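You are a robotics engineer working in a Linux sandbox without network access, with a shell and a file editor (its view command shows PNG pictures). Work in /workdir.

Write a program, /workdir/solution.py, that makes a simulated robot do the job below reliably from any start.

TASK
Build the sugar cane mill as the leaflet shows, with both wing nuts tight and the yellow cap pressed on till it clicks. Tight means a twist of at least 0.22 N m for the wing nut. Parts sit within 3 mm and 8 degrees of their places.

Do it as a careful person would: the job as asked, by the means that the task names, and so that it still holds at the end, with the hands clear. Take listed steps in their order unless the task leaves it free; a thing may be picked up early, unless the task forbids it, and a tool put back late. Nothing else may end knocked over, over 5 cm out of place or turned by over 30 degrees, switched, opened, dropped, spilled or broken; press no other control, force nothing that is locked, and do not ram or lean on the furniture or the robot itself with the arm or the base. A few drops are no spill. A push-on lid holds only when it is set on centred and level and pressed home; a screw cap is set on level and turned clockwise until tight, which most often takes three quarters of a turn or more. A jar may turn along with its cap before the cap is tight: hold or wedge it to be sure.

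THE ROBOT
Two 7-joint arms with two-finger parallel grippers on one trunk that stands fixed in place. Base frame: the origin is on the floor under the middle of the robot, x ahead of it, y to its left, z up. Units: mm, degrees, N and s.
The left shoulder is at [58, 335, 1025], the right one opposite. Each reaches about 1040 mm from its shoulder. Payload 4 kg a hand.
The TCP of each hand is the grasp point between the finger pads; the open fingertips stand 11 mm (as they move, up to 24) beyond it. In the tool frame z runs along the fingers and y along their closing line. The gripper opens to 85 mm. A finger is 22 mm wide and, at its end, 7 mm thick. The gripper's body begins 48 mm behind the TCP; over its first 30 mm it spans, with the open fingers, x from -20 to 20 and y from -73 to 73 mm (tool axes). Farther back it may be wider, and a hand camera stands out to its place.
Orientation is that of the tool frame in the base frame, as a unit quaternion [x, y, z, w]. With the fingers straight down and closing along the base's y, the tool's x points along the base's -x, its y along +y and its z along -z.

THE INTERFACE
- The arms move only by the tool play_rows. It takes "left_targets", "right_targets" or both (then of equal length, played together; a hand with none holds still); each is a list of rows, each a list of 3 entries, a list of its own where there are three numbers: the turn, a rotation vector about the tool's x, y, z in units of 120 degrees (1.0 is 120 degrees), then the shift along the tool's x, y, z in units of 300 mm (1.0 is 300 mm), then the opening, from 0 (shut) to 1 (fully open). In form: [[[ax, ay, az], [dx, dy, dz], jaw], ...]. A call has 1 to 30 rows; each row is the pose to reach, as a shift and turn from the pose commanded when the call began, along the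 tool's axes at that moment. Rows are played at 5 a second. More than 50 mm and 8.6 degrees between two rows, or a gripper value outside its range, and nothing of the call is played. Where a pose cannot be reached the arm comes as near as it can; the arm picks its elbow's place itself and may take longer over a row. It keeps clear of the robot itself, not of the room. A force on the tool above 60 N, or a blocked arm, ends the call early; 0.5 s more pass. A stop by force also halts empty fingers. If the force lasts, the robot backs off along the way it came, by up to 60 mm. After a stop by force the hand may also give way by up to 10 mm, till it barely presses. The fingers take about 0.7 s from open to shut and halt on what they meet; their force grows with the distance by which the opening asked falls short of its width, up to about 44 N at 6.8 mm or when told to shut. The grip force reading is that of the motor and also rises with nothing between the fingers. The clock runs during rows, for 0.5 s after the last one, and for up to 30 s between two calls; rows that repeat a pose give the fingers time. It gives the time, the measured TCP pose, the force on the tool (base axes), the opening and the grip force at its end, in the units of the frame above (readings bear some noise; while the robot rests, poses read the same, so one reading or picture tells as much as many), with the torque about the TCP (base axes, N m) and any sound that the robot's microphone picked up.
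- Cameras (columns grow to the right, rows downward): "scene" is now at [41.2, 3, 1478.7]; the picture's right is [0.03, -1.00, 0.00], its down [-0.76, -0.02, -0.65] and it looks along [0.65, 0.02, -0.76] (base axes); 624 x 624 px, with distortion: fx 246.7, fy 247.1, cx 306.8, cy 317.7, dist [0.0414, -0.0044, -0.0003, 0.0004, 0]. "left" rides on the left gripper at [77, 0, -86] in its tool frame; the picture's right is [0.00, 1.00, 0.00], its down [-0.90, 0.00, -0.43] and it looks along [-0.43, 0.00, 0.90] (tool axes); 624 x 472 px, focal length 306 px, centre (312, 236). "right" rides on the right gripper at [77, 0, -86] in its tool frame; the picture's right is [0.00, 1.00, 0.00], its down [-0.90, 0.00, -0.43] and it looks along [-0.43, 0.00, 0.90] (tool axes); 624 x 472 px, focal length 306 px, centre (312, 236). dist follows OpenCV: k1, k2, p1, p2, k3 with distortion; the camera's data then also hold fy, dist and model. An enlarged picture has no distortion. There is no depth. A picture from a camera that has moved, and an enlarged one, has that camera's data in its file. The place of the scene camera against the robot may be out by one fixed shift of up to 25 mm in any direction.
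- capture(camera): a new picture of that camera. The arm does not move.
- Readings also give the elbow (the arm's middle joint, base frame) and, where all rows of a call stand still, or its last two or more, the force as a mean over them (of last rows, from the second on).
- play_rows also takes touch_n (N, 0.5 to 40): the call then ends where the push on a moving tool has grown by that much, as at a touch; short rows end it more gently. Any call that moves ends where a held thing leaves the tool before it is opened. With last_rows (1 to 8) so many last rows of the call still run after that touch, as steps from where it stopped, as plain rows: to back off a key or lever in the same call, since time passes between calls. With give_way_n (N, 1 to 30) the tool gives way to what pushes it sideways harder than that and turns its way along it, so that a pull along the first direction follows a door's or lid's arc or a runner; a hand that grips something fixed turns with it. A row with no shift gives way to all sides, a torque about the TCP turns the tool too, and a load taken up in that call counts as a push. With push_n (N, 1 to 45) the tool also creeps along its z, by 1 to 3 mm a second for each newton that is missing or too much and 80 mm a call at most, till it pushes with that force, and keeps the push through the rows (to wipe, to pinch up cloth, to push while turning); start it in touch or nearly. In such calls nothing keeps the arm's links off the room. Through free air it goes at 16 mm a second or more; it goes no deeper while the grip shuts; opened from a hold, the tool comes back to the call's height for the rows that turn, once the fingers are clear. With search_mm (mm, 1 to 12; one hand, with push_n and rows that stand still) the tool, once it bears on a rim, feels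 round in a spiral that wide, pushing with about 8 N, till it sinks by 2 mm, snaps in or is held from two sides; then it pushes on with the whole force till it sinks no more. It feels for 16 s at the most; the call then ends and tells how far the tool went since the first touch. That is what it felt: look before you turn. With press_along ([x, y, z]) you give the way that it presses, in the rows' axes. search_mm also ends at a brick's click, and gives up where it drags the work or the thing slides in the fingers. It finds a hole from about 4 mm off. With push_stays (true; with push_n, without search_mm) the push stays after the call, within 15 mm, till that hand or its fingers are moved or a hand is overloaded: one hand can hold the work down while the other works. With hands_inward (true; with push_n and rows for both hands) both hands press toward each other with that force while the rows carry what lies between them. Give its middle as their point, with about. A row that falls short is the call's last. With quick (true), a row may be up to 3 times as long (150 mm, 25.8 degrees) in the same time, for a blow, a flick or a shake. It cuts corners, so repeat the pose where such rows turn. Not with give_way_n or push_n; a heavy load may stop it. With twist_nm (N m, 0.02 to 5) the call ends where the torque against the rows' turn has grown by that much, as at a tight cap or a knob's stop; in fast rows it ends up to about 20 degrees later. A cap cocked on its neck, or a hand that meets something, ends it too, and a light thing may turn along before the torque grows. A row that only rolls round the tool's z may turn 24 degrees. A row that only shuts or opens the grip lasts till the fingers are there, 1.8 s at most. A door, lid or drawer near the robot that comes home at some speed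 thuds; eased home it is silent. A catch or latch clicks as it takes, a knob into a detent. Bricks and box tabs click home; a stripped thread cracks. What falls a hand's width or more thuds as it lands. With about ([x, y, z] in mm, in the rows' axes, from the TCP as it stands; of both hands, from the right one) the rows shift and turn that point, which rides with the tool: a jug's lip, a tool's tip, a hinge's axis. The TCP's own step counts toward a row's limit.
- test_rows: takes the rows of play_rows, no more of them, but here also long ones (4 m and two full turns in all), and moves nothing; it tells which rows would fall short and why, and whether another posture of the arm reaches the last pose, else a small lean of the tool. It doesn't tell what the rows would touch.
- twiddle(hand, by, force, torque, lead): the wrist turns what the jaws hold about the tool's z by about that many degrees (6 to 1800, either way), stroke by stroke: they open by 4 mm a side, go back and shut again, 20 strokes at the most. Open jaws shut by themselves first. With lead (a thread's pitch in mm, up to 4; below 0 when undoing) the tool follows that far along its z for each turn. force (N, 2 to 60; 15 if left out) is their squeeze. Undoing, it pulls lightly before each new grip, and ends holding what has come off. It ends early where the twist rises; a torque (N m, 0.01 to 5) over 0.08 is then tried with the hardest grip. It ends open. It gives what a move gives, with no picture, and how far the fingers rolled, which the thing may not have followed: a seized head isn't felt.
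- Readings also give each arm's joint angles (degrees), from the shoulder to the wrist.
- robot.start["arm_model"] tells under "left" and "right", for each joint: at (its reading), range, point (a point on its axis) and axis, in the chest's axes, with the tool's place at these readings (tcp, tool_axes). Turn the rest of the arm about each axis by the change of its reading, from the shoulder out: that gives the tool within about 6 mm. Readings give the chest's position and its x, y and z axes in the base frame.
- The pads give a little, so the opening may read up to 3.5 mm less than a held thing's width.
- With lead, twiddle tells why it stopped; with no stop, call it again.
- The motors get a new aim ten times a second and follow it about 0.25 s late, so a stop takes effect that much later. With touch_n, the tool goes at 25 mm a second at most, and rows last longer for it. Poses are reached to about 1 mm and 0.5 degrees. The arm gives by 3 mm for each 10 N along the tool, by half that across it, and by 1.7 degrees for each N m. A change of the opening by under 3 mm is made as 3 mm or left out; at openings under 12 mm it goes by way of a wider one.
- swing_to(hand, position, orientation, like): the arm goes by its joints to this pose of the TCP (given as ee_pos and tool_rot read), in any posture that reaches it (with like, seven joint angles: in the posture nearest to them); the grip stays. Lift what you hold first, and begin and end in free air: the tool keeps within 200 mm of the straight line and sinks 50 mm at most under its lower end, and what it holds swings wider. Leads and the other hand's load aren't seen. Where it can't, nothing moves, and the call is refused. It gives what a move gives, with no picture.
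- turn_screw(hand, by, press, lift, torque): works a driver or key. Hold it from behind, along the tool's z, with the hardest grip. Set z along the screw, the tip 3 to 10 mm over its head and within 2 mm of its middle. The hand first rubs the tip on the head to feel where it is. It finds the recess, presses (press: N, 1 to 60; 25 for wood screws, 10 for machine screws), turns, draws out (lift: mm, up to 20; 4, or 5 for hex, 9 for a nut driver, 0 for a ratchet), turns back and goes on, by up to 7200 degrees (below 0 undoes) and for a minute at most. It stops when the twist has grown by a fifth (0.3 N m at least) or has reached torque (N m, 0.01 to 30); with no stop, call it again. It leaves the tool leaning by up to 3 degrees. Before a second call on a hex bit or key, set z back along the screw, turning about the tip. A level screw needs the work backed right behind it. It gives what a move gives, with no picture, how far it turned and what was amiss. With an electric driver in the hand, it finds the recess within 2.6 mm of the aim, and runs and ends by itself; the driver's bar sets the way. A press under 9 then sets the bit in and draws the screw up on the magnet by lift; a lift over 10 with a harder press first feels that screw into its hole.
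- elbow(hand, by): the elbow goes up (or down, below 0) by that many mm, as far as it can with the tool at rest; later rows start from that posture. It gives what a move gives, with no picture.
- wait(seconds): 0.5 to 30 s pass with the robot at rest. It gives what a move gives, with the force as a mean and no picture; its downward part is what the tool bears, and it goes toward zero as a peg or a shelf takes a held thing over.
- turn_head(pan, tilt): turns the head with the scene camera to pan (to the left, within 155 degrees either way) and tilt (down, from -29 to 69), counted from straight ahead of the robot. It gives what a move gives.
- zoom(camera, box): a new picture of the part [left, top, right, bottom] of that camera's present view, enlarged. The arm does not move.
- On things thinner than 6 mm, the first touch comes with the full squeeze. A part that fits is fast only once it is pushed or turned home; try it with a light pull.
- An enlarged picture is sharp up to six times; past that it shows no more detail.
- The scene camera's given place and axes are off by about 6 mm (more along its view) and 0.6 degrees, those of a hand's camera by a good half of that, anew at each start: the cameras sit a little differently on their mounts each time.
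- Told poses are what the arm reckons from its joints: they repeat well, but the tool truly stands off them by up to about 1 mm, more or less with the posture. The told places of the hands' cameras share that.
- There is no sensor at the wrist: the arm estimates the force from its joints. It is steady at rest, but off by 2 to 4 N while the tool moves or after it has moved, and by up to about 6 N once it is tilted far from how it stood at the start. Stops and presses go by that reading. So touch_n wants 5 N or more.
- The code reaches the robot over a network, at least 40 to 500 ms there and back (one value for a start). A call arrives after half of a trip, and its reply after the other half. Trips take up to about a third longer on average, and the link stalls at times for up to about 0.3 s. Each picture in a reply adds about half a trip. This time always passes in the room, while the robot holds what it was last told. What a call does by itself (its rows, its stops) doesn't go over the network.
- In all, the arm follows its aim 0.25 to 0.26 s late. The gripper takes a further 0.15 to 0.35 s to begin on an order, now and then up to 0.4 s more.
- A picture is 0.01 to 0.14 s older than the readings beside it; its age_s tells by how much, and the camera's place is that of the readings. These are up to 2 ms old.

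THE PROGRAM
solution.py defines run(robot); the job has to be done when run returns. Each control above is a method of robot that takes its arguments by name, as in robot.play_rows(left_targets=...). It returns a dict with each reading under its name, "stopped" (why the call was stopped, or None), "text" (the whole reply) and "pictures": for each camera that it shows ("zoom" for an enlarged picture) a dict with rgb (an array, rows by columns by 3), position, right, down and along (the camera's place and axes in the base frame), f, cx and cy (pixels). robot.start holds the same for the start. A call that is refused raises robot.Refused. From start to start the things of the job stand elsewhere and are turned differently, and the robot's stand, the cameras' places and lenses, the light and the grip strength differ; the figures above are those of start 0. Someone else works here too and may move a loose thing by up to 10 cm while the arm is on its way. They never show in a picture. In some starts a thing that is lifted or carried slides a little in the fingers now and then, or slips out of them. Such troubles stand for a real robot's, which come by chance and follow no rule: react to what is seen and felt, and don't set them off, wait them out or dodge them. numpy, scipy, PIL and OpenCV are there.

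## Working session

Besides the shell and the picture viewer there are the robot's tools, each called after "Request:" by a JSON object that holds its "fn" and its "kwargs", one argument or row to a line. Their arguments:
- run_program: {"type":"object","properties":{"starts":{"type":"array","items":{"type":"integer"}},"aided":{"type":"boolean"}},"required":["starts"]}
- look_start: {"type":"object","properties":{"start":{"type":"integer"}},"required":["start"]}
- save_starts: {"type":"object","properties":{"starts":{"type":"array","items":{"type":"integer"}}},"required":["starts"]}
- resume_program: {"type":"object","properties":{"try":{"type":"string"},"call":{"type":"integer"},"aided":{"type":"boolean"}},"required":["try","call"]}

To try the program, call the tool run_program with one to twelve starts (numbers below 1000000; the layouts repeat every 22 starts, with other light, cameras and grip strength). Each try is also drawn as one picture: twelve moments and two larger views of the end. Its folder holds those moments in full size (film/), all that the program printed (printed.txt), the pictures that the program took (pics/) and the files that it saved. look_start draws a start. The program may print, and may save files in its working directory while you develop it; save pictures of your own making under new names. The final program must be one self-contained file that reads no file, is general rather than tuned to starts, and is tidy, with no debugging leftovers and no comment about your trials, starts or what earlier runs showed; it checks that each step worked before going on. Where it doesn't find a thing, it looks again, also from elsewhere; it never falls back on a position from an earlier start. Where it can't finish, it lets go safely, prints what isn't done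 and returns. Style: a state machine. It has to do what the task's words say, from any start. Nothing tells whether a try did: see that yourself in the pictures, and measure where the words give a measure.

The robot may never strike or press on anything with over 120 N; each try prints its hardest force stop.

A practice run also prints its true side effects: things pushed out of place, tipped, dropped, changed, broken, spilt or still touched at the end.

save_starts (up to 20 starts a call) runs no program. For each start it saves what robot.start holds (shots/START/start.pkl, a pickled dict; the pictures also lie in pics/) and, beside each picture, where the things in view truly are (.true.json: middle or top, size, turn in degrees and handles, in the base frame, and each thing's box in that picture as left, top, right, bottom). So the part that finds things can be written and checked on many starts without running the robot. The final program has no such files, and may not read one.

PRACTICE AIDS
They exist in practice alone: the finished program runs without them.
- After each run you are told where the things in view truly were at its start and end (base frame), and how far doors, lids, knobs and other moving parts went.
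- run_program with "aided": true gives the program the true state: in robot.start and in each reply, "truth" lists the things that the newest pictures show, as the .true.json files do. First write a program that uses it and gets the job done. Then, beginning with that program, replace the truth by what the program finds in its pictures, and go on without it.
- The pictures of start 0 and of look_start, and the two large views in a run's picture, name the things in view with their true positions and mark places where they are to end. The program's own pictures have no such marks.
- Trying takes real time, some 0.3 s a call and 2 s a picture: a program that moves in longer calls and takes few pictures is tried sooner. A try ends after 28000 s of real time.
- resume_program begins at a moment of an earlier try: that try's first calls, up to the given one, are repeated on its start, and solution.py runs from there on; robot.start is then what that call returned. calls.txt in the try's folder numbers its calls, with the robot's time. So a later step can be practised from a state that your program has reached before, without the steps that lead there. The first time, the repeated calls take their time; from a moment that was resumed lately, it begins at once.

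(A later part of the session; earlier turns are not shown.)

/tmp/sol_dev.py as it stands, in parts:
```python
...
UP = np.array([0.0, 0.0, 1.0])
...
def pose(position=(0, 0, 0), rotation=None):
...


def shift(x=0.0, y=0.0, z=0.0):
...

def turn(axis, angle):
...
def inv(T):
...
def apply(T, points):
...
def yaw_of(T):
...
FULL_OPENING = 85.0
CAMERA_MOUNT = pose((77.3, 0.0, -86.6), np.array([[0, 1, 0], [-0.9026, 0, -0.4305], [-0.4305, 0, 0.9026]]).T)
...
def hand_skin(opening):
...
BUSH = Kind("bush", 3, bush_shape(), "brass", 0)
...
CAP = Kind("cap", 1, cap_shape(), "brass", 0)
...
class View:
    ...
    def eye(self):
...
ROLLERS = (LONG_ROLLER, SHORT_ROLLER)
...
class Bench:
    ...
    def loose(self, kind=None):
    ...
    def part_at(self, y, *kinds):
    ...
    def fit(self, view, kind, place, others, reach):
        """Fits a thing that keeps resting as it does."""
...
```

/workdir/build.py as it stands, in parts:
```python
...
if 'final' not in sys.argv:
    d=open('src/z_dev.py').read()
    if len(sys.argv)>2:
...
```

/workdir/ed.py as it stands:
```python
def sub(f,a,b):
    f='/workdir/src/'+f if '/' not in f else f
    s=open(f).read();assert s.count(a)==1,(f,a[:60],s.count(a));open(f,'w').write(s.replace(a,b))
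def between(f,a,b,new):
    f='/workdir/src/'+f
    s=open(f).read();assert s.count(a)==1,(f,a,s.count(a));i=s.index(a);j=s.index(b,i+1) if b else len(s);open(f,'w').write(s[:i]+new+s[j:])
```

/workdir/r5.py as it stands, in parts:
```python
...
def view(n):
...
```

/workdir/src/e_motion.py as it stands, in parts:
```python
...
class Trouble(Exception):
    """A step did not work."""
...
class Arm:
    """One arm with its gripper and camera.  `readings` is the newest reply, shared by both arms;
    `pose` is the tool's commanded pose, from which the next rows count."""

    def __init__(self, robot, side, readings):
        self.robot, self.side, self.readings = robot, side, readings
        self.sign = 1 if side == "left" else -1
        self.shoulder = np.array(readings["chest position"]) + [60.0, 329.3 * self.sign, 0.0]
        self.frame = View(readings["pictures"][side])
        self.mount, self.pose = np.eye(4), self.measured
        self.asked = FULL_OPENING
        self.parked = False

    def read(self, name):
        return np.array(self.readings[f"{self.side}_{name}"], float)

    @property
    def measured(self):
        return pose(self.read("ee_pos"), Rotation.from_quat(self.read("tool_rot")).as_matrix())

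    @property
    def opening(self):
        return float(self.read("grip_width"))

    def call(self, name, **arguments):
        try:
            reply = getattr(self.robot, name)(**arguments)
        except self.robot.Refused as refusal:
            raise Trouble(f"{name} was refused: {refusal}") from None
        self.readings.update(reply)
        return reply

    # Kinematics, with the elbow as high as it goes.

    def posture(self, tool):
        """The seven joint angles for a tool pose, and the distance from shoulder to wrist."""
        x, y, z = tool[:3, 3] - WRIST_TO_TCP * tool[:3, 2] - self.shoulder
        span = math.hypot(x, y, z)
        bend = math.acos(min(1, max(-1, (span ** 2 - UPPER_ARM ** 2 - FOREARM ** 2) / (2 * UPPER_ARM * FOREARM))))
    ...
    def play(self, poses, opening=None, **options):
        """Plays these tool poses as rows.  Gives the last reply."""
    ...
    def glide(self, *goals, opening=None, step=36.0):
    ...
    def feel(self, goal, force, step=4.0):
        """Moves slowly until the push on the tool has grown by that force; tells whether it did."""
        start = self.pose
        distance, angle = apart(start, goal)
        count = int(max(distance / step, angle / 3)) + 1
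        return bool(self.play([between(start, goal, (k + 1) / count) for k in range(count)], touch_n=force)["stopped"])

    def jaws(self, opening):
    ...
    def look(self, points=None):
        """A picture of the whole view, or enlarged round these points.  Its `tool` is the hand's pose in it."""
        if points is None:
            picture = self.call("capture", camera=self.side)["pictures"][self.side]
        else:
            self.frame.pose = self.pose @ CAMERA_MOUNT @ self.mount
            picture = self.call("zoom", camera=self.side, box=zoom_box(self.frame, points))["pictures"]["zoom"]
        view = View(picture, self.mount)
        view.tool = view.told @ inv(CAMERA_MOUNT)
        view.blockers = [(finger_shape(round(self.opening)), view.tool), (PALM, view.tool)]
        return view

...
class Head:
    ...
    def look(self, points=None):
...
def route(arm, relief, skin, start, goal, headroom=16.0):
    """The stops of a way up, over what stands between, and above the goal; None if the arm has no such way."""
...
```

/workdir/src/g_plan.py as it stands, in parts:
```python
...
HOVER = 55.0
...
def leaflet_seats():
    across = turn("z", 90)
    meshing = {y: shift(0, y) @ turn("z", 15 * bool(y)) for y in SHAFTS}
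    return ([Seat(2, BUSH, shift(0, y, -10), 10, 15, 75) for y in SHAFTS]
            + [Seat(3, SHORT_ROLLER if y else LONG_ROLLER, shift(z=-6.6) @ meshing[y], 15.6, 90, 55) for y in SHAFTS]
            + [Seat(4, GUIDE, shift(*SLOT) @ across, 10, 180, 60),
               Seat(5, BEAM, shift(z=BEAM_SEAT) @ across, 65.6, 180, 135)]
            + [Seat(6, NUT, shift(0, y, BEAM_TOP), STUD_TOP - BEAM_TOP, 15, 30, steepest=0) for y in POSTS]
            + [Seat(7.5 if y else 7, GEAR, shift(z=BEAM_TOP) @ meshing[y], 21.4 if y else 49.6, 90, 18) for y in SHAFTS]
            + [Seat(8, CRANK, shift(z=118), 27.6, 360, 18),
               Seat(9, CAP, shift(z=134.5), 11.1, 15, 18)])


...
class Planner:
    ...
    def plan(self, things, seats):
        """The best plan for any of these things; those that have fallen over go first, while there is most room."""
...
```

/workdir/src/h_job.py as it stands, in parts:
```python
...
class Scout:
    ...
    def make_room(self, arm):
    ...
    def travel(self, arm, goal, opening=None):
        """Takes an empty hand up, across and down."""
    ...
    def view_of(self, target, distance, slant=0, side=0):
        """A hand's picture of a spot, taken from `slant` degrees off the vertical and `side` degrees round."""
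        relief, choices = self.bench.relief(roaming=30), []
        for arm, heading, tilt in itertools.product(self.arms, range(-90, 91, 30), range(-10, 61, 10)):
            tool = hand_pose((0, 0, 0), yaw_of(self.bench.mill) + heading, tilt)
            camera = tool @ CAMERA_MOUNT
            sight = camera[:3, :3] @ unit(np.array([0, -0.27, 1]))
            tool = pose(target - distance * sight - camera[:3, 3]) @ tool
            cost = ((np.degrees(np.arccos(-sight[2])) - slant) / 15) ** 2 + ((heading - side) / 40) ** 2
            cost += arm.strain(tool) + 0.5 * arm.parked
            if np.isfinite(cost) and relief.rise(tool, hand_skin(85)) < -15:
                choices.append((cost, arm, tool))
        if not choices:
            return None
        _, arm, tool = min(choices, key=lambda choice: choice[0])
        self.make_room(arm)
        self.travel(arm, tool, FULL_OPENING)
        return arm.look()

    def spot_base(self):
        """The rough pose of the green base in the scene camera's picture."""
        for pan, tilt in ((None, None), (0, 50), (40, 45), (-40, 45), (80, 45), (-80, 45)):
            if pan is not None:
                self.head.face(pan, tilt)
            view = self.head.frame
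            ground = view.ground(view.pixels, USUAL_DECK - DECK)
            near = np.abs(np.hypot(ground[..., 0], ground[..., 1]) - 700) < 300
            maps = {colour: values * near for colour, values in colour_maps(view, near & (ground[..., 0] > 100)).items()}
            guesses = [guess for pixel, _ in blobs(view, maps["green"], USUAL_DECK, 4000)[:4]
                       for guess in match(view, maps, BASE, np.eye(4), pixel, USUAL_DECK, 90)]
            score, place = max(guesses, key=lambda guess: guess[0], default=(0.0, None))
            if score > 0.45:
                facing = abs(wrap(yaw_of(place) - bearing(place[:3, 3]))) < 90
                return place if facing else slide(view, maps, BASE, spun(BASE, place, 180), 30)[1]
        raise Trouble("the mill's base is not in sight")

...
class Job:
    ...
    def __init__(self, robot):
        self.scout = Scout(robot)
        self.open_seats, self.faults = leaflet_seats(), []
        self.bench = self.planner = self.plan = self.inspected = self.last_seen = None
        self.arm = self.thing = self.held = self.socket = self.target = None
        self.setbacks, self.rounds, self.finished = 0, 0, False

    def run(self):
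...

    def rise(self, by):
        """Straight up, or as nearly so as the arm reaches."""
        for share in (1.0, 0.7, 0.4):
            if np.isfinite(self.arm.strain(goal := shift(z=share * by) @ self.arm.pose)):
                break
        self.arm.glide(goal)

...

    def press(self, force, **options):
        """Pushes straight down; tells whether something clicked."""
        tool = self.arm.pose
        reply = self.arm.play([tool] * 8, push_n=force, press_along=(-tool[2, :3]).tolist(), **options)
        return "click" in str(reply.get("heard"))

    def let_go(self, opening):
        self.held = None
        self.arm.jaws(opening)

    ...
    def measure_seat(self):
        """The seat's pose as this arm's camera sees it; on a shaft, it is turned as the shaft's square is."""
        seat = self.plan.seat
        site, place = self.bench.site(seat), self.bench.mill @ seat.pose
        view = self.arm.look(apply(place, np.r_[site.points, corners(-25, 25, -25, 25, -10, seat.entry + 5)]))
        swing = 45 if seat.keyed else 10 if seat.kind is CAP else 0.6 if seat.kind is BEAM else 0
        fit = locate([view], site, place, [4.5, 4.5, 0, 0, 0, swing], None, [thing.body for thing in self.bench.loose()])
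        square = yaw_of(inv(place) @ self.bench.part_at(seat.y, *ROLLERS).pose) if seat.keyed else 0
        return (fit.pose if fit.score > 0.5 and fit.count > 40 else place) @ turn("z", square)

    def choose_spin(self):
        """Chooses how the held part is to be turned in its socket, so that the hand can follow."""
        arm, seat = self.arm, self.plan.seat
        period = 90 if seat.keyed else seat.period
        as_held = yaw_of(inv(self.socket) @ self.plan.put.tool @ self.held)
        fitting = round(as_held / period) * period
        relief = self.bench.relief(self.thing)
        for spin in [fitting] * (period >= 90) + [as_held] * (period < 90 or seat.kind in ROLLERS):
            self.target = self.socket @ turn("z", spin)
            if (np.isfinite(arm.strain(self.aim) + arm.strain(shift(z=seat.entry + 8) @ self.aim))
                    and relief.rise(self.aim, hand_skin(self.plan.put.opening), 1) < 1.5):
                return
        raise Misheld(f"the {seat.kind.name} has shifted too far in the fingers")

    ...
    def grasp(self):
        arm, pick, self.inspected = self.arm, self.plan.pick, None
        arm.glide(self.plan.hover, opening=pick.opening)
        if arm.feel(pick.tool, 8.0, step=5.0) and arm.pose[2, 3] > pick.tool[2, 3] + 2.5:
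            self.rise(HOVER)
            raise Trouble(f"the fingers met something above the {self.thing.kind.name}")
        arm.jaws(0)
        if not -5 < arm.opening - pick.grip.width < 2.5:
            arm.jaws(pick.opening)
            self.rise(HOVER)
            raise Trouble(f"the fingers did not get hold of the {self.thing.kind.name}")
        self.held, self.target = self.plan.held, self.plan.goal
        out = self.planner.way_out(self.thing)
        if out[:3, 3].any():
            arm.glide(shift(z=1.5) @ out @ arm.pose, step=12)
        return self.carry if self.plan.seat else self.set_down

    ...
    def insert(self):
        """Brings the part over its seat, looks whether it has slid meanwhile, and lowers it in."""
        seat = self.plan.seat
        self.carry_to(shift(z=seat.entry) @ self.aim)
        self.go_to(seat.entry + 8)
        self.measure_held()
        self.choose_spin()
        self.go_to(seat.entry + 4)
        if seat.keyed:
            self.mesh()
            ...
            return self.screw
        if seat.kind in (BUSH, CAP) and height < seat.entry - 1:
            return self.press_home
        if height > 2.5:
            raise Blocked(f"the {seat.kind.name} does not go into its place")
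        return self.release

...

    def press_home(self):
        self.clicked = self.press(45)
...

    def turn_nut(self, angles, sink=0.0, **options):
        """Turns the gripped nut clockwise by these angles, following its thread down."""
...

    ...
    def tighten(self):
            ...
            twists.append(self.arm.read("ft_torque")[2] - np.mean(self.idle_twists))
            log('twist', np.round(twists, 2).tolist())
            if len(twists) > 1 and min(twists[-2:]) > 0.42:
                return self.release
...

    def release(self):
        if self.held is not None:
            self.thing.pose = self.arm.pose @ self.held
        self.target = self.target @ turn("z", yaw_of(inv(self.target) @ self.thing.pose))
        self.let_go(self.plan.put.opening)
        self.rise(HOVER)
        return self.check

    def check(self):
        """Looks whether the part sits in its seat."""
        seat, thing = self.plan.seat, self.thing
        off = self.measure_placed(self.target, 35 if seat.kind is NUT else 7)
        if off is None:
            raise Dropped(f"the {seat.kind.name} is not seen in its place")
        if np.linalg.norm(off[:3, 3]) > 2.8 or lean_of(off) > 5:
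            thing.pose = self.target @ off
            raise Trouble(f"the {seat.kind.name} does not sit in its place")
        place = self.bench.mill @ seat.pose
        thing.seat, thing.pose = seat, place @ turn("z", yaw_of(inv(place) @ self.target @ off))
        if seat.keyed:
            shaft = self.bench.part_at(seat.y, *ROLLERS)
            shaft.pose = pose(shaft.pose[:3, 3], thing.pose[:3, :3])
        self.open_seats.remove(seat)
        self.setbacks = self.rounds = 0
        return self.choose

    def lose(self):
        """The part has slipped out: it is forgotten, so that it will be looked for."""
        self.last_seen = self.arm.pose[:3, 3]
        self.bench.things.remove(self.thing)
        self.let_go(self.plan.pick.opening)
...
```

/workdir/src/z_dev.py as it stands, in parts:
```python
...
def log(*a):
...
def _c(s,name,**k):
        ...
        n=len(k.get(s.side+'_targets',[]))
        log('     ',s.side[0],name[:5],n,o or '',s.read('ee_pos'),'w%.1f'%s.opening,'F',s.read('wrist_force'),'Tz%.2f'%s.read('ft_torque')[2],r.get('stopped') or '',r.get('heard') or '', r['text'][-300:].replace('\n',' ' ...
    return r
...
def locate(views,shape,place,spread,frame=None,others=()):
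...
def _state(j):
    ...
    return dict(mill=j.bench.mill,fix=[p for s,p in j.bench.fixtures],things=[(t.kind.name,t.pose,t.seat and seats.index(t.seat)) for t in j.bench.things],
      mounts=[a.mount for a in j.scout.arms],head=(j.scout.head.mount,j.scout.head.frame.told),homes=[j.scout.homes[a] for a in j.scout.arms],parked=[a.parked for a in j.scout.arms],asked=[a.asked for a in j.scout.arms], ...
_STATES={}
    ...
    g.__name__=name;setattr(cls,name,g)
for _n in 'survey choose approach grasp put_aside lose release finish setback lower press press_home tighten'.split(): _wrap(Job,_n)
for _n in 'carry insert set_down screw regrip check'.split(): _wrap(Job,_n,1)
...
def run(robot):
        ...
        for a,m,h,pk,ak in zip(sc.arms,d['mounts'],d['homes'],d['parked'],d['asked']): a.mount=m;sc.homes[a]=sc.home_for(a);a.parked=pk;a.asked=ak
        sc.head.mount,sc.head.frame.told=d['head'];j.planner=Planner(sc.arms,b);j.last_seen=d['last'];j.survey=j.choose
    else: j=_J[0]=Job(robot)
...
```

Request:
{"fn": "resume_program", "kwargs": {
  "try": "009_start3",
  "call": 309
}}

```text
start 3: the program ran to its end; ended at 561 s after 24 calls; force stops 0; side effects: none; picture: runs/019_start3/film.png
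truly, at the start (base frame, mm): brass bush middle [765.0, 327.0, 729.0], turned -133.0 degrees; short roller middle [690.0, 267.0, 782.0], turned 160.0 degrees; red gear wheel middle [512.0, 1.0, 731.0], turned 38.0 degrees; brass bush middle [483.0, -248.0, 729.0], turned -123.0 degrees; long drive roller middle [659.0, 451.0, 796.0], turned 27.0 degrees; red gear wheel middle [710.0, -351.0, 731.0], turned -12.0 degrees; brass bush middle [511.0, -134.0, 729.0], turned 68.0 degrees; short roller middle [689.0, 358.0, 782.0], turned -61.0 degrees; red gear wheel middle [583.0, -392.0, 731.0], turned -17.0 degrees; cane guide middle [546.0, 203.0, 759.0], turned 3.0 degrees; top beam middle [777.0, 10.0, 728.0], turned -107.0 degrees; mill crank middle [584.0, -260.0, 755.0], turned 167.0 degrees; wing nut middle [501.0, 85.0, 730.0], turned -116.0 degrees; wing nut middle [517.0, 483.0, 730.0], turned -50.0 degrees; yellow shaft cap middle [845.0, -316.0, 728.0], turned 22.0 degrees
truly, at the end (base frame, mm): short roller middle [641.0, -64.0, 815.0], turned 104.0 degrees; red gear wheel middle [512.0, 1.0, 731.0], turned 38.0 degrees; long drive roller middle [640.0, -10.0, 829.0], turned 1.0 degrees; short roller middle [640.0, 44.0, 816.0], turned -74.0 degrees; red gear wheel middle [583.0, -392.0, 731.0], turned -17.0 degrees; cane guide middle [598.0, 16.0, 795.0], turned -90.0 degrees; top beam middle [640.0, -11.0, 848.0], turned -90.0 degrees; mill crank middle [584.0, -260.0, 755.0], turned 167.0 degrees; wing nut middle [501.0, 85.0, 730.0], turned -116.0 degrees; wing nut middle [517.0, 483.0, 730.0], turned -50.0 degrees; yellow shaft cap middle [845.0, -316.0, 728.0], turned 22.0 degrees; wooden roller holder middle [541.0, 313.0, 731.0], turned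 -87.0 degrees
.4 -119.6  731.1] [-7.1 -5.2 32.4] None
step 538.1 [ 479.4 -119.6  746. ] cmd [ 479.4 -119.6  728.1] [-8.4 -6.2 38.4] None
step 539.2 [ 479.4 -119.6  746. ] cmd [ 479.4 -119.6  725.1] [-10.1  -7.1  44.7] None
up 540.8 [ 479.6 -119.5  755.1] cmd [ 479.4 -119.6  755.1] [ 0.1  0.  -1.1] None
touch 542.3 [ 479.7 -119.4  746.4] cmd [ 479.7 -119.4  746.4] [ 0.2 -1.2 -0.2] stopped in row 5 (right hand): the force on the tool changed by as much as was asked; the commanded pose now lies on the row's line, as far along as the tool got
touch40 546.0 [ 481.1 -119.1  746.5] cmd [ 481.1 -119.1  746.5] [ 0.3 -0.8  0.3] stopped in row 15 (right hand): the force on the tool changed by as much as was asked; the commanded pose now lies on the row's line, as far along as the tool got
wait 547.5 [ 480.7 -119.4  746.5] cmd [ 481.1 -119.1  746.5] [ 0.3 -1.2 -0.2] None
up 548.7 [ 480.2 -118.8  763.8] cmd [ 481.1 -119.1  764.5] [ 0.2 -0.6 -1.6] None
touch 550.7 [ 480.1 -118.9  746.3] cmd [ 480.1 -118.9  746.3] [ 0.6 -2.4  1.9] stopped in row 7 (right hand): the force on the tool changed by as much as was asked; the commanded pose now lies on the row's line, as far along as the tool got
push 552.8 [ 480.  -118.9  746.2] cmd [ 480.1 -118.9  746.3] [-10.   -8.5  45.1] None
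time: 552.8
left_ee_pos: [290.2, 565.3, 1003.4]
left_tool_rot: [0.922, 0.387, 0.002, 0.0]
left_wrist_force: [-1.4, -0.5, 1.3]
left_mean force: [-1.36, -0.48, 1.34]
left_ft_torque: [0.23, -0.14, 0.15]
left_grip_width: 74.0
left_gripper_force: 0.0
left_joint angles: [-20.8, 5.7, 27.7, 109.5, -3.0, 65.
wait 554.4 [ 480.  -118.9  746.2] cmd [ 480.1 -118.9  746.3] [-10.2  -8.6  44.9] None
back 555.5 [ 480.1 -118.9  746.2] cmd [ 480.1 -118.9  752.3] [-7.8 -7.1 35.1] None
back 556.7 [ 480.1 -118.9  746.2] cmd [ 480.1 -118.9  758.3] [-4.8 -5.2 22.6] None
back 557.9 [ 480.1 -118.9  746.3] cmd [ 480.1 -118.9  764.3] [-1.7 -3.5 10.5] None
back 559.0 [ 480.2 -119.   747.3] cmd [ 480.1 -118.9  770.3] [ 0.9 -1.3 -1. ] None
back 560.2 [ 480.3 -118.9  753.5] cmd [ 480.1 -118.9  776.3] [ 0.6 -0.7 -2.6] None
back 561.3 [ 480.3 -119.2  759.8] cmd [ 480.1 -118.9  782.3] [ 0.8 -0.9 -1.7] None
Not done: step 6, the wing nut is not mounted.
Not done: step 6, the wing nut is not mounted.
Not done: step 7, the gear is not mounted.
Not done: step 7, the gear is not mounted.
Not done: step 7, the gear is not mounted.
Not done: step 8, the crank is not mounted.
Not done: step 9, the cap is not mounted.
end: calls 333 time 561.3 real 28 cpu 1
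```

```bash
cd /workdir && python - <<'E'
from ed import *
sub('e_motion.py','''    `pose` is the tool's commanded pose, from which the next rows count."""
''','''    `pose` is the tool's commanded pose, from which the next rows count; `sag` is how far below its told place it is."""
''')
sub('e_motion.py','''        self.mount, self.pose = np.eye(4), self.measured
        self.asked = FULL_OPENING
        self.parked = False
''','''        self.mount, self.sag, self.sounds = np.eye(4), 0.0, ""
        self.pose, self.asked, self.parked = self.measured, FULL_OPENING, False
''')
sub('e_motion.py','''pose(self.read("ee_pos"), Rotation''','''pose(self.read("ee_pos") - self.sag * UP, Rotation''')
sub('e_motion.py','''        self.readings.update(reply)
        return reply
''','''        self.readings.update(reply)
        self.sounds += str(reply.get("heard") or "")
        return reply

    def correct(self, error):
        """Allows for things having been seen that much too high."""
        self.sag += error
        self.pose = shift(z=-error) @ self.pose
''')
sub('e_motion.py','''        return bool(self.play([between(start, goal, (k + 1) / count) for k in range(count)], touch_n=force)["stopped"])
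''','''        stopped = self.play([between(start, goal, (k + 1) / count) for k in range(count)], touch_n=force)["stopped"]
        if stopped and "row's line" in stopped:
            way = (goal - start)[:3, 3]
            self.pose = between(start, goal, (self.measured - start)[:3, 3] @ way / max(way @ way, 1e-6))
        return bool(stopped)
''')
sub('e_motion.py','''        view.tool = view.told @ inv(CAMERA_MOUNT)
''','''        view.pose, view.tool = shift(z=-self.sag) @ view.pose, shift(z=-self.sag) @ view.told @ inv(CAMERA_MOUNT)
''')
sub('g_plan.py','shift(z=134.5), 11.1','shift(z=135.6), 10')
between('h_job.py','''        if not choices:
            return None
        _, arm, tool''','    def spot_base','''        for _, arm, tool in sorted(choices, key=lambda choice: choice[0])[:6]:
            if route(arm, relief, hand_skin(85), arm.pose, tool):
                self.make_room(arm)
                self.travel(arm, tool, FULL_OPENING)
                return arm.look()
        return None

''')
between('h_job.py','    def press(self, force','    def let_go','')
between('h_job.py','''        fit = locate([view], site, place''','    def choose_spin','''        fit = locate([view], site, place, [4.5, 4.5, 3.5, 0, 0, swing], None, [thing.body for thing in self.bench.loose()])
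        if fit.score > 0.5 and fit.count > 40:
            error = fit.pose[2, 3] - place[2, 3]
            self.arm.correct(error)
            place = shift(z=-error) @ fit.pose
        return place @ turn("z", yaw_of(inv(self.bench.mill @ seat.pose) @ self.bench.part_at(seat.y, *ROLLERS).pose) * seat.keyed
                            if seat.keyed else 0)

''')
sub('h_job.py','''        return place @ turn("z", yaw_of(inv(self.bench.mill @ seat.pose) @ self.bench.part_at(seat.y, *ROLLERS).pose) * seat.keyed
                            if seat.keyed else 0)
''','''        return place @ turn("z", square)
''')
sub('h_job.py','''        swing = 45 if seat.keyed''','''        square = yaw_of(inv(place) @ self.bench.part_at(seat.y, *ROLLERS).pose) if seat.keyed else 0
        swing = 45 if seat.keyed''')
sub('h_job.py','''        if seat.kind in (BUSH, CAP) and height < seat.entry - 1:
            return self.press_home
        if height > 2.5:
''','''        if height > (5.0 if seat.kind in (BUSH, CAP) else 2.5):
''')
between('h_job.py','    def press_home','    def turn_nut','')
sub('h_job.py','''            log('twist', np.round(twists, 2).tolist())
            if len(twists) > 1 and min(twists[-2:]) > 0.42:''','''            if len(twists) > 1 and np.mean(twists[-2:]) > 0.42:''')
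between('h_job.py','    def release(self):','    def check(self)','''    def release(self):
        if self.held is not None:
            self.thing.pose = self.arm.pose @ self.held
        self.target = self.target @ turn("z", yaw_of(inv(self.target) @ self.thing.pose))
        proud = self.plan.seat.kind is BUSH and self.height > 1.5
        self.let_go(self.plan.put.opening)
        self.rise(HOVER)
        return self.press_home if proud or self.plan.seat.kind is CAP else self.check

    def press_home(self):
        """Presses on the part with the fingertips; the cap has to click."""
        arm, kind = self.arm, self.plan.seat.kind
        hover, opening = arm.pose, 16 * (kind is BUSH)
        tips = apply(hover, hand_skin(opening))
        lowest = np.average(tips, 0, np.exp(2 * (tips[:, 2].min() - tips[:, 2])))
        touch = pose(apply(self.target, kind.height * UP) - lowest) @ hover
        arm.glide(shift(z=12) @ touch, opening=opening)
        for _ in range(3):
            arm.feel(shift(z=-8) @ touch, 8.0)
            arm.play([shift(z=-4) @ arm.pose])
            arm.feel(shift(z=-36) @ arm.pose, 40.0, step=1.3)
            arm.glide(shift(z=12) @ touch)
            if kind is not CAP or self.clicked:
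                break
        arm.glide(hover, opening=self.plan.put.opening)
        if kind is CAP and not self.clicked:
            raise Trouble("the cap has not clicked")
        return self.check

''')
sub('h_job.py','''    def rise(self, by):''','''    @property
    def clicked(self):
        sounds = self.arm.sounds
        return max(sounds.rfind("snap"), sounds.rfind("click")) > sounds.rfind("pop")

    def rise(self, by):''')
sub('h_job.py','''        self.held, self.target = self.plan.held, self.plan.goal
''','''        self.held, self.target, arm.sounds = self.plan.held, self.plan.goal, ""
''')
sub('h_job.py','''        self.setbacks, self.rounds, self.finished = 0, 0, False
''','''        self.setbacks, self.rounds, self.idle_twists = 0, 0, []
''')
sub('z_dev.py','lower press press_home','lower press_home')
sub('z_dev.py',"r.get('stopped') or '',","(r.get('stopped') or '').replace('the force on the tool changed by as much as was asked','TOUCH').split('; the comm')[0],")
sub('z_dev.py',"parked=[a.parked for a in j.scout.arms],","parked=[a.parked for a in j.scout.arms],sag=[a.sag for a in j.scout.arms],")
sub('z_dev.py',"        sc.head.mount,sc.head","        for a,g in zip(sc.arms,d.get('sag',(0,0))): a.correct(g)\n        sc.head.mount,sc.head")
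E
python build.py
```

```text
2146 lines
```

Request:
{"fn": "run_program", "kwargs": {
  "starts": [0,1,2,4,5,7,8,9]
}}

```text
start 0: the program ran to its end; ended at 1445 s after 610 calls; force stops 0; side effects: none; picture: runs/020_start0/film.png
truly, at the start (base frame, mm): brass bush middle [860.0, 272.0, 729.0], turned -77.0 degrees; short roller middle [746.0, 256.0, 782.0], turned -95.0 degrees; red gear wheel middle [614.0, -231.0, 731.0], turned -84.0 degrees; brass bush middle [610.0, -342.0, 729.0], turned -159.0 degrees; long drive roller middle [595.0, 104.0, 796.0], turned 127.0 degrees; red gear wheel middle [880.0, -323.0, 731.0], turned 120.0 degrees; brass bush middle [572.0, -468.0, 729.0], turned 114.0 degrees; short roller middle [742.0, 492.0, 782.0], turned 63.0 degrees; red gear wheel middle [711.0, -241.0, 731.0], turned 140.0 degrees; cane guide middle [598.0, 285.0, 759.0], turned 2.0 degrees; top beam middle [821.0, -51.0, 728.0], turned 96.0 degrees; mill crank middle [547.0, -4.0, 755.0], turned 120.0 degrees; wing nut middle [675.0, 332.0, 730.0], turned -90.0 degrees; wing nut middle [519.0, 221.0, 730.0], turned -19.0 degrees; yellow shaft cap middle [767.0, -401.0, 728.0], turned -95.0 degrees
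truly, at the end (base frame, mm): short roller middle [690.0, 94.0, 815.0], turned -76.0 degrees; red gear wheel middle [691.0, -13.0, 867.0], turned -75.0 degrees; long drive roller middle [691.0, 41.0, 829.0], turned 91.0 degrees; red gear wheel middle [691.0, 94.0, 867.0], turned 104.0 degrees; short roller middle [691.0, -14.0, 815.0], turned 15.0 degrees; red gear wheel middle [691.0, 41.0, 867.0], turned -179.0 degrees; cane guide middle [649.0, 67.0, 795.0], turned 90.0 degrees; top beam middle [690.0, 41.0, 848.0], turned 90.0 degrees; mill crank middle [736.0, 41.0, 911.0], turned 1.0 degrees; wing nut middle [690.0, -76.0, 866.0], turned -160.0 degrees; wing nut middle [690.0, 156.0, 866.0], turned -36.0 degrees; yellow shaft cap middle [692.0, 41.0, 904.0], turned -81.0 degrees; wooden roller holder middle [593.0, 395.0, 731.0], turned -88.0 degrees
setback 96 insert the short roller does not go into its place
setback 174 insert the top beam does not go into its place
setback 182 insert the top beam does not go into its place
setback 411 check the gear does not sit in its place
setback 430 check the gear does not sit in its place
setback 468 check the gear does not sit in its place
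setback 488 check the gear does not sit in its place
setback 532 insert the crank does not go into its place
setback 541 insert the crank does not go into its place
setback 549 insert the crank does not go on its shaft
setback 557 insert the crank does not go on its shaft
end: calls 610 time 1445.3 real 1898 cpu 205

start 1: the program ran to its end; ended at 376 s after 197 calls; force stops 0; side effects: none; picture: runs/020_start1/film.png
truly, at the start (base frame, mm): brass bush middle [789.0, 288.0, 729.0], turned 117.0 degrees; short roller middle [782.0, 420.0, 782.0], turned 86.0 degrees; red gear wheel middle [727.0, -307.0, 731.0], turned -177.0 degrees; brass bush middle [730.0, -212.0, 729.0], turned -107.0 degrees; long drive roller middle [462.0, 371.0, 796.0], turned -71.0 degrees; red gear wheel middle [620.0, -247.0, 731.0], turned -120.0 degrees; brass bush middle [558.0, -174.0, 729.0], turned -91.0 degrees; short roller middle [780.0, 142.0, 782.0], turned -69.0 degrees; red gear wheel middle [593.0, -453.0, 731.0], turned -151.0 degrees; cane guide middle [568.0, 253.0, 759.0], turned 3.0 degrees; top beam middle [512.0, 65.0, 728.0], turned -87.0 degrees; mill crank middle [488.0, -175.0, 755.0], turned 104.0 degrees; wing nut middle [724.0, 247.0, 730.0], turned -89.0 degrees; wing nut middle [606.0, 560.0, 730.0], turned -169.0 degrees; yellow shaft cap middle [788.0, -117.0, 728.0], turned 99.0 degrees; wooden roller holder middle [562.0, 363.0, 731.0], turned -87.0 degrees
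truly, at the end (base frame, mm): short roller middle [639.0, -14.0, 815.0], turned 107.0 degrees; red gear wheel middle [727.0, -307.0, 731.0], turned -177.0 degrees; long drive roller middle [639.0, 40.0, 845.0], turned -14.0 degrees; red gear wheel middle [620.0, -247.0, 731.0], turned -120.0 degrees; short roller middle [638.0, 93.0, 816.0], turned -75.0 degrees; red gear wheel middle [593.0, -453.0, 731.0], turned -151.0 degrees; cane guide middle [599.0, 66.0, 795.0], turned 90.0 degrees; top beam middle [637.0, 39.0, 863.0], turned -88.0 degrees; mill crank middle [488.0, -175.0, 755.0], turned 104.0 degrees; wing nut middle [724.0, 247.0, 730.0], turned -89.0 degrees; wing nut middle [606.0, 560.0, 730.0], turned -169.0 degrees; yellow shaft cap middle [788.0, -117.0, 728.0], turned 99.0 degrees
setback 165 insert the top beam does not go into its place
setback 173 insert the top beam does not go into its place
setback 181 insert the top beam does not go into its place
setback 189 insert the top beam does not go into its place
setback 190 put_aside there is no place to put the top beam down
setback 191 put_aside there is no place to put the top beam down
setback 192 put_aside there is no place to put the top beam down
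setback 193 put_aside there is no place to put the top beam down
setback 194 put_aside there is no place to put the top beam down
setback 195 put_aside there is no place to put the top beam down
setback 196 put_aside there is no place to put the top beam down
setback 197 finish the left arm has no free way
Not done: step 5, the top beam is not mounted.
Not done: step 6, the wing nut is not mounted.
Not done: step 6, the wing nut is not mounted.
Not done: step 7, the gear is not mounted.
Not done: step 7, the gear is not mounted.
Not done: step 7, the gear is not mounted.
Not done: step 8, the crank is not mounted.
Not done: step 9, the cap is not mounted.
Not done: there is no place to put the top beam down.
end: calls 197 time 376.0 real 580 cpu 94

start 2: the program ran to its end; ended at 310 s after 118 calls; force stops 0; side effects: none; picture: runs/020_start2/film.png
truly, at the start (base frame, mm): brass bush middle [767.0, 142.0, 729.0], turned -108.0 degrees; short roller middle [808.0, 470.0, 782.0], turned 122.0 degrees; red gear wheel middle [642.0, -229.0, 731.0], turned -31.0 degrees; brass bush middle [794.0, -325.0, 729.0], turned 52.0 degrees; long drive roller middle [462.0, 440.0, 745.0], turned 89.0 degrees; red gear wheel middle [784.0, -188.0, 731.0], turned -139.0 degrees; brass bush middle [468.0, -50.0, 729.0], turned -21.0 degrees; short roller middle [735.0, 41.0, 782.0], turned -112.0 degrees; red gear wheel middle [512.0, -418.0, 731.0], turned 64.0 degrees; cane guide middle [589.0, 302.0, 759.0], turned 0.0 degrees; top beam middle [534.0, 56.0, 728.0], turned 89.0 degrees; mill crank middle [635.0, -412.0, 755.0], turned 147.0 degrees; wing nut middle [764.0, 268.0, 730.0], turned -102.0 degrees; wing nut middle [471.0, 220.0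, 730.0], turned 111.0 degrees; yellow shaft cap middle [596.0, -307.0, 728.0], turned 11.0 degrees; wooden roller holder middle [590.0, 412.0, 731.0], turned -90.0 degrees
truly, at the end (base frame, mm): short roller middle [640.0, -14.0, 815.0], turned 106.0 degrees; red gear wheel middle [642.0, -229.0, 731.0], turned -31.0 degrees; long drive roller middle [462.0, 440.0, 745.0], turned 89.0 degrees; red gear wheel middle [784.0, -188.0, 731.0], turned -139.0 degrees; brass bush middle [640.0, 40.0, 759.0], turned -21.0 degrees; short roller middle [640.0, 93.0, 817.0], turned -75.0 degrees; red gear wheel middle [512.0, -418.0, 731.0], turned 64.0 degrees; cane guide middle [589.0, 302.0, 759.0], turned 0.0 degrees; top beam middle [534.0, 56.0, 728.0], turned 89.0 degrees; mill crank middle [635.0, -412.0, 755.0], turned 147.0 degrees; wing nut middle [764.0, 268.0, 730.0], turned -102.0 degrees; wing nut middle [471.0, 220.0, 730.0], turned 111.0 degrees; yellow shaft cap middle [596.0, -307.0, 728.0], turned 11.0 degrees; wooden roller holder middle [590.0, 412.0, 731.0], turned -90.0 degrees
Not done: step 3, the long roller is not mounted.
Not done: step 4, the cane guide is not mounted.
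Not done: step 5, the top beam is not mounted.
Not done: step 6, the wing nut is not mounted.
Not done: step 6, the wing nut is not mounted.
Not done: step 7, the gear is not mounted.
Not done: step 7, the gear is not mounted.
Not done: step 7, the gear is not mounted.
Not done: step 8, the crank is not mounted.
Not done: step 9, the cap is not mounted.
Not done: no long roller was found where a hand can take it.
end: calls 118 time 310.2 real 453 cpu 78

start 4: the program ran to its end; ended at 1120 s after 517 calls; force stops 0; side effects: none; picture: runs/020_start4/film.png
truly, at the start (base frame, mm): brass bush middle [826.0, 271.0, 729.0], turned -34.0 degrees; short roller middle [624.0, 435.0, 782.0], turned -56.0 degrees; red gear wheel middle [795.0, -277.0, 731.0], turned -105.0 degrees; brass bush middle [742.0, 92.0, 729.0], turned -143.0 degrees; long drive roller middle [548.0, 186.0, 796.0], turned -158.0 degrees; red gear wheel middle [786.0, -13.0, 731.0], turned 167.0 degrees; brass bush middle [669.0, -259.0, 729.0], turned 88.0 degrees; short roller middle [736.0, 478.0, 782.0], turned 135.0 degrees; red gear wheel middle [565.0, -390.0, 731.0], turned -14.0 degrees; cane guide middle [496.0, 275.0, 759.0], turned -6.0 degrees; top beam middle [489.0, -8.0, 728.0], turned -93.0 degrees; mill crank middle [508.0, -258.0, 755.0], turned 52.0 degrees; wing nut middle [735.0, 304.0, 730.0], turned 62.0 degrees; wing nut middle [725.0, 580.0, 730.0], turned 114.0 degrees; yellow shaft cap middle [593.0, -465.0, 728.0], turned -81.0 degrees; wooden roller holder middle [508.0, 384.0, 731.0], turned -96.0 degrees
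truly, at the end (base frame, mm): short roller middle [640.0, 95.0, 815.0], turned -75.0 degrees; red gear wheel middle [640.0, -14.0, 867.0], turned -76.0 degrees; long drive roller middle [641.0, 40.0, 829.0], turned 180.0 degrees; red gear wheel middle [639.0, 95.0, 867.0], turned -165.0 degrees; short roller middle [640.0, -14.0, 815.0], turned 104.0 degrees; red gear wheel middle [641.0, 40.0, 867.0], turned 0.0 degrees; cane guide middle [599.0, 67.0, 795.0], turned -90.0 degrees; top beam middle [640.0, 40.0, 848.0], turned -90.0 degrees; mill crank middle [685.0, 41.0, 911.0], turned 0.0 degrees; wing nut middle [640.0, 156.0, 866.0], turned -7.0 degrees; wing nut middle [640.0, -76.0, 866.0], turned 33.0 degrees; yellow shaft cap middle [641.0, 41.0, 904.0], turned -52.0 degrees; wooden roller holder middle [508.0, 384.0, 731.0], turned -96.0 degrees
setback 420 insert the crank does not go into its place
setback 429 insert the crank does not go into its place
setback 437 insert the crank does not go on its shaft
setback 445 insert the crank does not go on its shaft
setback 470 insert the crank does not go into its place
setback 480 insert the crank does not go into its place
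end: calls 517 time 1119.8 real 1595 cpu 179

start 5: the program ran to its end; ended at 208 s after 85 calls; force stops 0; side effects: none; picture: runs/020_start5/film.png
truly, at the start (base frame, mm): brass bush middle [777.0, 413.0, 729.0], turned 3.0 degrees; short roller middle [755.0, 316.0, 782.0], turned -62.0 degrees; red gear wheel middle [777.0, 6.0, 731.0], turned 87.0 degrees; brass bush middle [500.0, -259.0, 729.0], turned -176.0 degrees; long drive roller middle [702.0, 469.0, 745.0], turned -91.0 degrees; red gear wheel middle [710.0, -207.0, 731.0], turned -139.0 degrees; brass bush middle [591.0, -143.0, 729.0], turned -2.0 degrees; short roller middle [766.0, 206.0, 782.0], turned 157.0 degrees; red gear wheel middle [593.0, -353.0, 731.0], turned 116.0 degrees; cane guide middle [565.0, 355.0, 759.0], turned -1.0 degrees; top beam middle [486.0, 89.0, 728.0], turned -93.0 degrees; mill crank middle [571.0, 135.0, 755.0], turned 102.0 degrees; wing nut middle [486.0, 571.0, 730.0], turned -177.0 degrees; wing nut middle [653.0, 373.0, 730.0], turned -139.0 degrees; yellow shaft cap middle [561.0, -213.0, 728.0], turned -105.0 degrees; wooden roller holder middle [565.0, 465.0, 731.0], turned -91.0 degrees
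truly, at the end (base frame, mm): brass bush middle [641.0, 90.0, 760.0], turned -12.0 degrees; short roller middle [755.0, 316.0, 782.0], turned -62.0 degrees; red gear wheel middle [777.0, 6.0, 731.0], turned 87.0 degrees; brass bush middle [500.0, -259.0, 729.0], turned -176.0 degrees; long drive roller middle [702.0, 469.0, 745.0], turned -91.0 degrees; red gear wheel middle [710.0, -207.0, 731.0], turned -139.0 degrees; brass bush middle [640.0, 36.0, 759.0], turned -2.0 degrees; short roller middle [766.0, 206.0, 782.0], turned 157.0 degrees; red gear wheel middle [593.0, -353.0, 731.0], turned 116.0 degrees; cane guide middle [565.0, 355.0, 759.0], turned -1.0 degrees; top beam middle [486.0, 89.0, 728.0], turned -93.0 degrees; mill crank middle [571.0, 135.0, 755.0], turned 102.0 degrees; wing nut middle [486.0, 571.0, 730.0], turned -177.0 degrees; wing nut middle [653.0, 373.0, 730.0], turned -139.0 degrees; yellow shaft cap middle [561.0, -213.0, 728.0], turned -105.0 degrees; wooden roller holder middle [565.0, 465.0, 731.0], turned -91.0 degrees
setback 63 approach the left arm did not get there: None
setback 65 approach the left arm did not get there: None
setback 67 approach the left arm did not get there: None
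setback 69 approach the left arm did not get there: None
setback 71 approach the left arm did not get there: None
setback 73 approach the left arm did not get there: None
setback 75 approach the left arm did not get there: None
setback 77 approach the left arm did not get there: None
setback 79 approach the left arm did not get there: None
setback 81 approach the left arm did not get there: None
setback 83 approach the left arm did not get there: None
Not done: step 2, the bush is not mounted.
Not done: step 3, the long roller is not mounted.
Not done: step 3, the short roller is not mounted.
Not done: step 3, the short roller is not mounted.
Not done: step 4, the cane guide is not mounted.
Not done: step 5, the top beam is not mounted.
Not done: step 6, the wing nut is not mounted.
Not done: step 6, the wing nut is not mounted.
Not done: step 7, the gear is not mounted.
Not done: step 7, the gear is not mounted.
Not done: step 7, the gear is not mounted.
Not done: step 8, the crank is not mounted.
Not done: step 9, the cap is not mounted.
Not done: the left arm did not get there: None.
end: calls 85 time 207.5 real 342 cpu 69

start 7: the program ran to its end; ended at 1488 s after 766 calls; force stops 0; side effects: none; picture: runs/020_start7/film.png
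truly, at the start (base frame, mm): brass bush middle [769.0, 289.0, 729.0], turned -25.0 degrees; short roller middle [497.0, 470.0, 782.0], turned 3.0 degrees; red gear wheel middle [565.0, -431.0, 731.0], turned -96.0 degrees; brass bush middle [474.0, -365.0, 729.0], turned -160.0 degrees; long drive roller middle [847.0, 206.0, 796.0], turned 1.0 degrees; red gear wheel middle [510.0, -557.0, 731.0], turned -151.0 degrees; brass bush middle [790.0, -252.0, 729.0], turned 115.0 degrees; short roller middle [786.0, -91.0, 782.0], turned -77.0 degrees; red gear wheel middle [673.0, -359.0, 731.0], turned 57.0 degrees; cane guide middle [554.0, 142.0, 759.0], turned -4.0 degrees; top beam middle [525.0, -41.0, 728.0], turned -96.0 degrees; mill crank middle [510.0, -257.0, 755.0], turned 70.0 degrees; wing nut middle [464.0, 232.0, 730.0], turned -40.0 degrees; wing nut middle [729.0, 185.0, 730.0], turned -54.0 degrees; yellow shaft cap middle [780.0, -183.0, 728.0], turned -90.0 degrees; wooden roller holder middle [562.0, 252.0, 731.0], turned -94.0 degrees
truly, at the end (base frame, mm): short roller middle [641.0, -6.0, 815.0], turned 16.0 degrees; red gear wheel middle [641.0, -60.0, 867.0], turned -90.0 degrees; long drive roller middle [641.0, -60.0, 829.0], turned 1.0 degrees; red gear wheel middle [642.0, -114.0, 867.0], turned -165.0 degrees; short roller middle [641.0, -114.0, 815.0], turned -75.0 degrees; red gear wheel middle [641.0, -5.0, 867.0], turned 106.0 degrees; cane guide middle [598.0, -33.0, 795.0], turned 90.0 degrees; top beam middle [641.0, -60.0, 848.0], turned -90.0 degrees; mill crank middle [686.0, -59.0, 911.0], turned 1.0 degrees; wing nut middle [640.0, 56.0, 866.0], turned -87.0 degrees; wing nut middle [640.0, -176.0, 866.0], turned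 -167.0 degrees; yellow shaft cap middle [642.0, -60.0, 904.0], turned -77.0 degrees; pan support middle [590.0, 820.0, 742.0], turned -94.0 degrees
setback 52 insert the bush does not go into its place
setback 60 insert the bush does not go into its place
setback 87 grasp the fingers did not get hold of the bush
setback 149 check the short roller does not sit in its place
setback 166 check the short roller does not sit in its place
setback 183 check the short roller does not sit in its place
setback 200 check the short roller does not sit in its place
setback 250 insert the cane guide does not go into its place
setback 258 insert the cane guide does not go into its place
setback 266 insert the cane guide does not go into its place
setback 274 insert the cane guide does not go into its place
setback 296 insert the cane guide does not go into its place
setback 304 insert the cane guide does not go into its place
setback 312 insert the cane guide does not go into its place
setback 320 insert the cane guide does not go into its place
setback 599 insert the gear does not go on its shaft
setback 608 insert the gear does not go on its shaft
setback 621 check the gear does not sit in its place
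setback 641 check the gear does not sit in its place
setback 667 carry stopped in row 7 (right hand): the held thing left the tool; the commanded pose is now the measured one
setback 685 insert the crank does not go on its shaft
setback 698 check the crank does not sit in its place
setback 731 insert the cap does not go into its place
setback 739 insert the cap does not go into its place
setback 747 insert the cap does not go into its place
end: calls 766 time 1487.5 real 2013 cpu 254

start 8: the program ran to its end; ended at 497 s after 271 calls; force stops 0; side effects: none; picture: runs/020_start8/film.png
truly, at the start (base frame, mm): brass bush middle [736.0, 23.0, 729.0], turned 13.0 degrees; short roller middle [675.0, 217.0, 782.0], turned 64.0 degrees; red gear wheel middle [762.0, -452.0, 731.0], turned -37.0 degrees; brass bush middle [689.0, -326.0, 729.0], turned 103.0 degrees; long drive roller middle [574.0, 556.0, 796.0], turned 176.0 degrees; red gear wheel middle [492.0, -274.0, 731.0], turned -49.0 degrees; brass bush middle [745.0, -297.0, 729.0], turned -110.0 degrees; short roller middle [465.0, 314.0, 782.0], turned -102.0 degrees; red gear wheel middle [687.0, -220.0, 731.0], turned 92.0 degrees; cane guide middle [550.0, 257.0, 759.0], turned 0.0 degrees; top beam middle [527.0, -36.0, 728.0], turned 97.0 degrees; mill crank middle [714.0, -97.0, 755.0], turned 83.0 degrees; wing nut middle [780.0, 81.0, 730.0], turned 93.0 degrees; wing nut middle [642.0, 325.0, 730.0], turned -126.0 degrees; yellow shaft cap middle [633.0, -379.0, 728.0], turned -166.0 degrees; wooden roller holder middle [550.0, 367.0, 731.0], turned -90.0 degrees
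truly, at the end (base frame, mm): brass bush middle [640.0, -14.0, 759.0], turned 12.0 degrees; short roller middle [675.0, 217.0, 782.0], turned 64.0 degrees; red gear wheel middle [762.0, -452.0, 731.0], turned -37.0 degrees; brass bush middle [640.0, 94.0, 759.0], turned 117.0 degrees; long drive roller middle [640.0, 40.0, 829.0], turned -179.0 degrees; red gear wheel middle [492.0, -274.0, 731.0], turned -49.0 degrees; short roller middle [465.0, 314.0, 782.0], turned -102.0 degrees; red gear wheel middle [687.0, -220.0, 731.0], turned 92.0 degrees; cane guide middle [550.0, 257.0, 759.0], turned 0.0 degrees; top beam middle [527.0, -36.0, 728.0], turned 97.0 degrees; mill crank middle [714.0, -97.0, 755.0], turned 83.0 degrees; wing nut middle [780.0, 81.0, 730.0], turned 93.0 degrees; wing nut middle [642.0, 325.0, 730.0], turned -126.0 degrees; yellow shaft cap middle [633.0, -379.0, 728.0], turned -166.0 degrees; wooden roller holder middle [550.0, 367.0, 731.0], turned -90.0 degrees
setback 99 check the long roller does not sit in its place
setback 116 check the long roller does not sit in its place
setback 133 check the long roller does not sit in its place
setback 150 check the long roller does not sit in its place
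setback 167 check the long roller does not sit in its place
setback 184 check the long roller does not sit in its place
setback 201 check the long roller does not sit in its place
setback 218 check the long roller does not sit in its place
setback 235 check the long roller does not sit in its place
setback 252 check the long roller does not sit in its place
setback 269 check the long roller does not sit in its place
Not done: step 3, the long roller is not mounted.
Not done: step 3, the short roller is not mounted.
Not done: step 3, the short roller is not mounted.
Not done: step 4, the cane guide is not mounted.
Not done: step 5, the top beam is not mounted.
Not done: step 6, the wing nut is not mounted.
Not done: step 6, the wing nut is not mounted.
Not done: step 7, the gear is not mounted.
Not done: step 7, the gear is not mounted.
Not done: step 7, the gear is not mounted.
Not done: step 8, the crank is not mounted.
Not done: step 9, the cap is not mounted.
Not done: the long roller does not sit in its place.
end: calls 271 time 496.9 real 714 cpu 141

start 9: the program ran to its end; ended at 454 s after 214 calls; force stops 0; side effects: none; picture: runs/020_start9/film.png
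truly, at the start (base frame, mm): brass bush middle [787.0, 112.0, 729.0], turned -44.0 degrees; short roller middle [667.0, 217.0, 782.0], turned 173.0 degrees; red gear wheel middle [754.0, 23.0, 731.0], turned 12.0 degrees; brass bush middle [638.0, -257.0, 729.0], turned -77.0 degrees; long drive roller middle [744.0, 265.0, 796.0], turned 109.0 degrees; red gear wheel middle [528.0, -202.0, 731.0], turned 1.0 degrees; brass bush middle [700.0, -220.0, 729.0], turned 23.0 degrees; short roller middle [488.0, 487.0, 782.0], turned -81.0 degrees; red gear wheel middle [760.0, -443.0, 731.0], turned 169.0 degrees; cane guide middle [565.0, 193.0, 759.0], turned -3.0 degrees; top beam middle [492.0, 2.0, 728.0], turned -90.0 degrees; mill crank middle [764.0, -141.0, 755.0], turned 98.0 degrees; wing nut middle [700.0, 346.0, 730.0], turned 134.0 degrees; wing nut middle [476.0, 205.0, 730.0], turned 62.0 degrees; yellow shaft cap middle [816.0, -271.0, 728.0], turned 95.0 degrees; wooden roller holder middle [572.0, 303.0, 731.0], turned -93.0 degrees
truly, at the end (base frame, mm): short roller middle [640.0, -64.0, 815.0], turned -165.0 degrees; red gear wheel middle [754.0, 23.0, 731.0], turned 12.0 degrees; long drive roller middle [640.0, -10.0, 829.0], turned 90.0 degrees; red gear wheel middle [528.0, -202.0, 731.0], turned 1.0 degrees; short roller middle [640.0, 43.0, 815.0], turned -74.0 degrees; red gear wheel middle [760.0, -443.0, 731.0], turned 169.0 degrees; cane guide middle [598.0, 16.0, 795.0], turned 90.0 degrees; top beam middle [492.0, 2.0, 728.0], turned -90.0 degrees; mill crank middle [764.0, -141.0, 755.0], turned 98.0 degrees; wing nut middle [700.0, 346.0, 730.0], turned 134.0 degrees; wing nut middle [476.0, 205.0, 730.0], turned 62.0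 degrees; yellow shaft cap middle [816.0, -271.0, 728.0], turned 95.0 degrees; pan support middle [590.0, 870.0, 742.0], turned -94.0 degrees
setback 111 insert the long roller does not go into its place
setback 119 insert the long roller does not go into its place
setback 127 insert the long roller does not go into its place
setback 135 insert the long roller does not go into its place
setback 158 insert the long roller does not go into its place
Not done: step 5, the top beam is not mounted.
Not done: step 6, the wing nut is not mounted.
Not done: step 6, the wing nut is not mounted.
Not done: step 7, the gear is not mounted.
Not done: step 7, the gear is not mounted.
Not done: step 7, the gear is not mounted.
Not done: step 8, the crank is not mounted.
Not done: step 9, the cap is not mounted.
Not done: no top beam was found where a hand can take it.
end: calls 214 time 453.8 real 655 cpu 113
```

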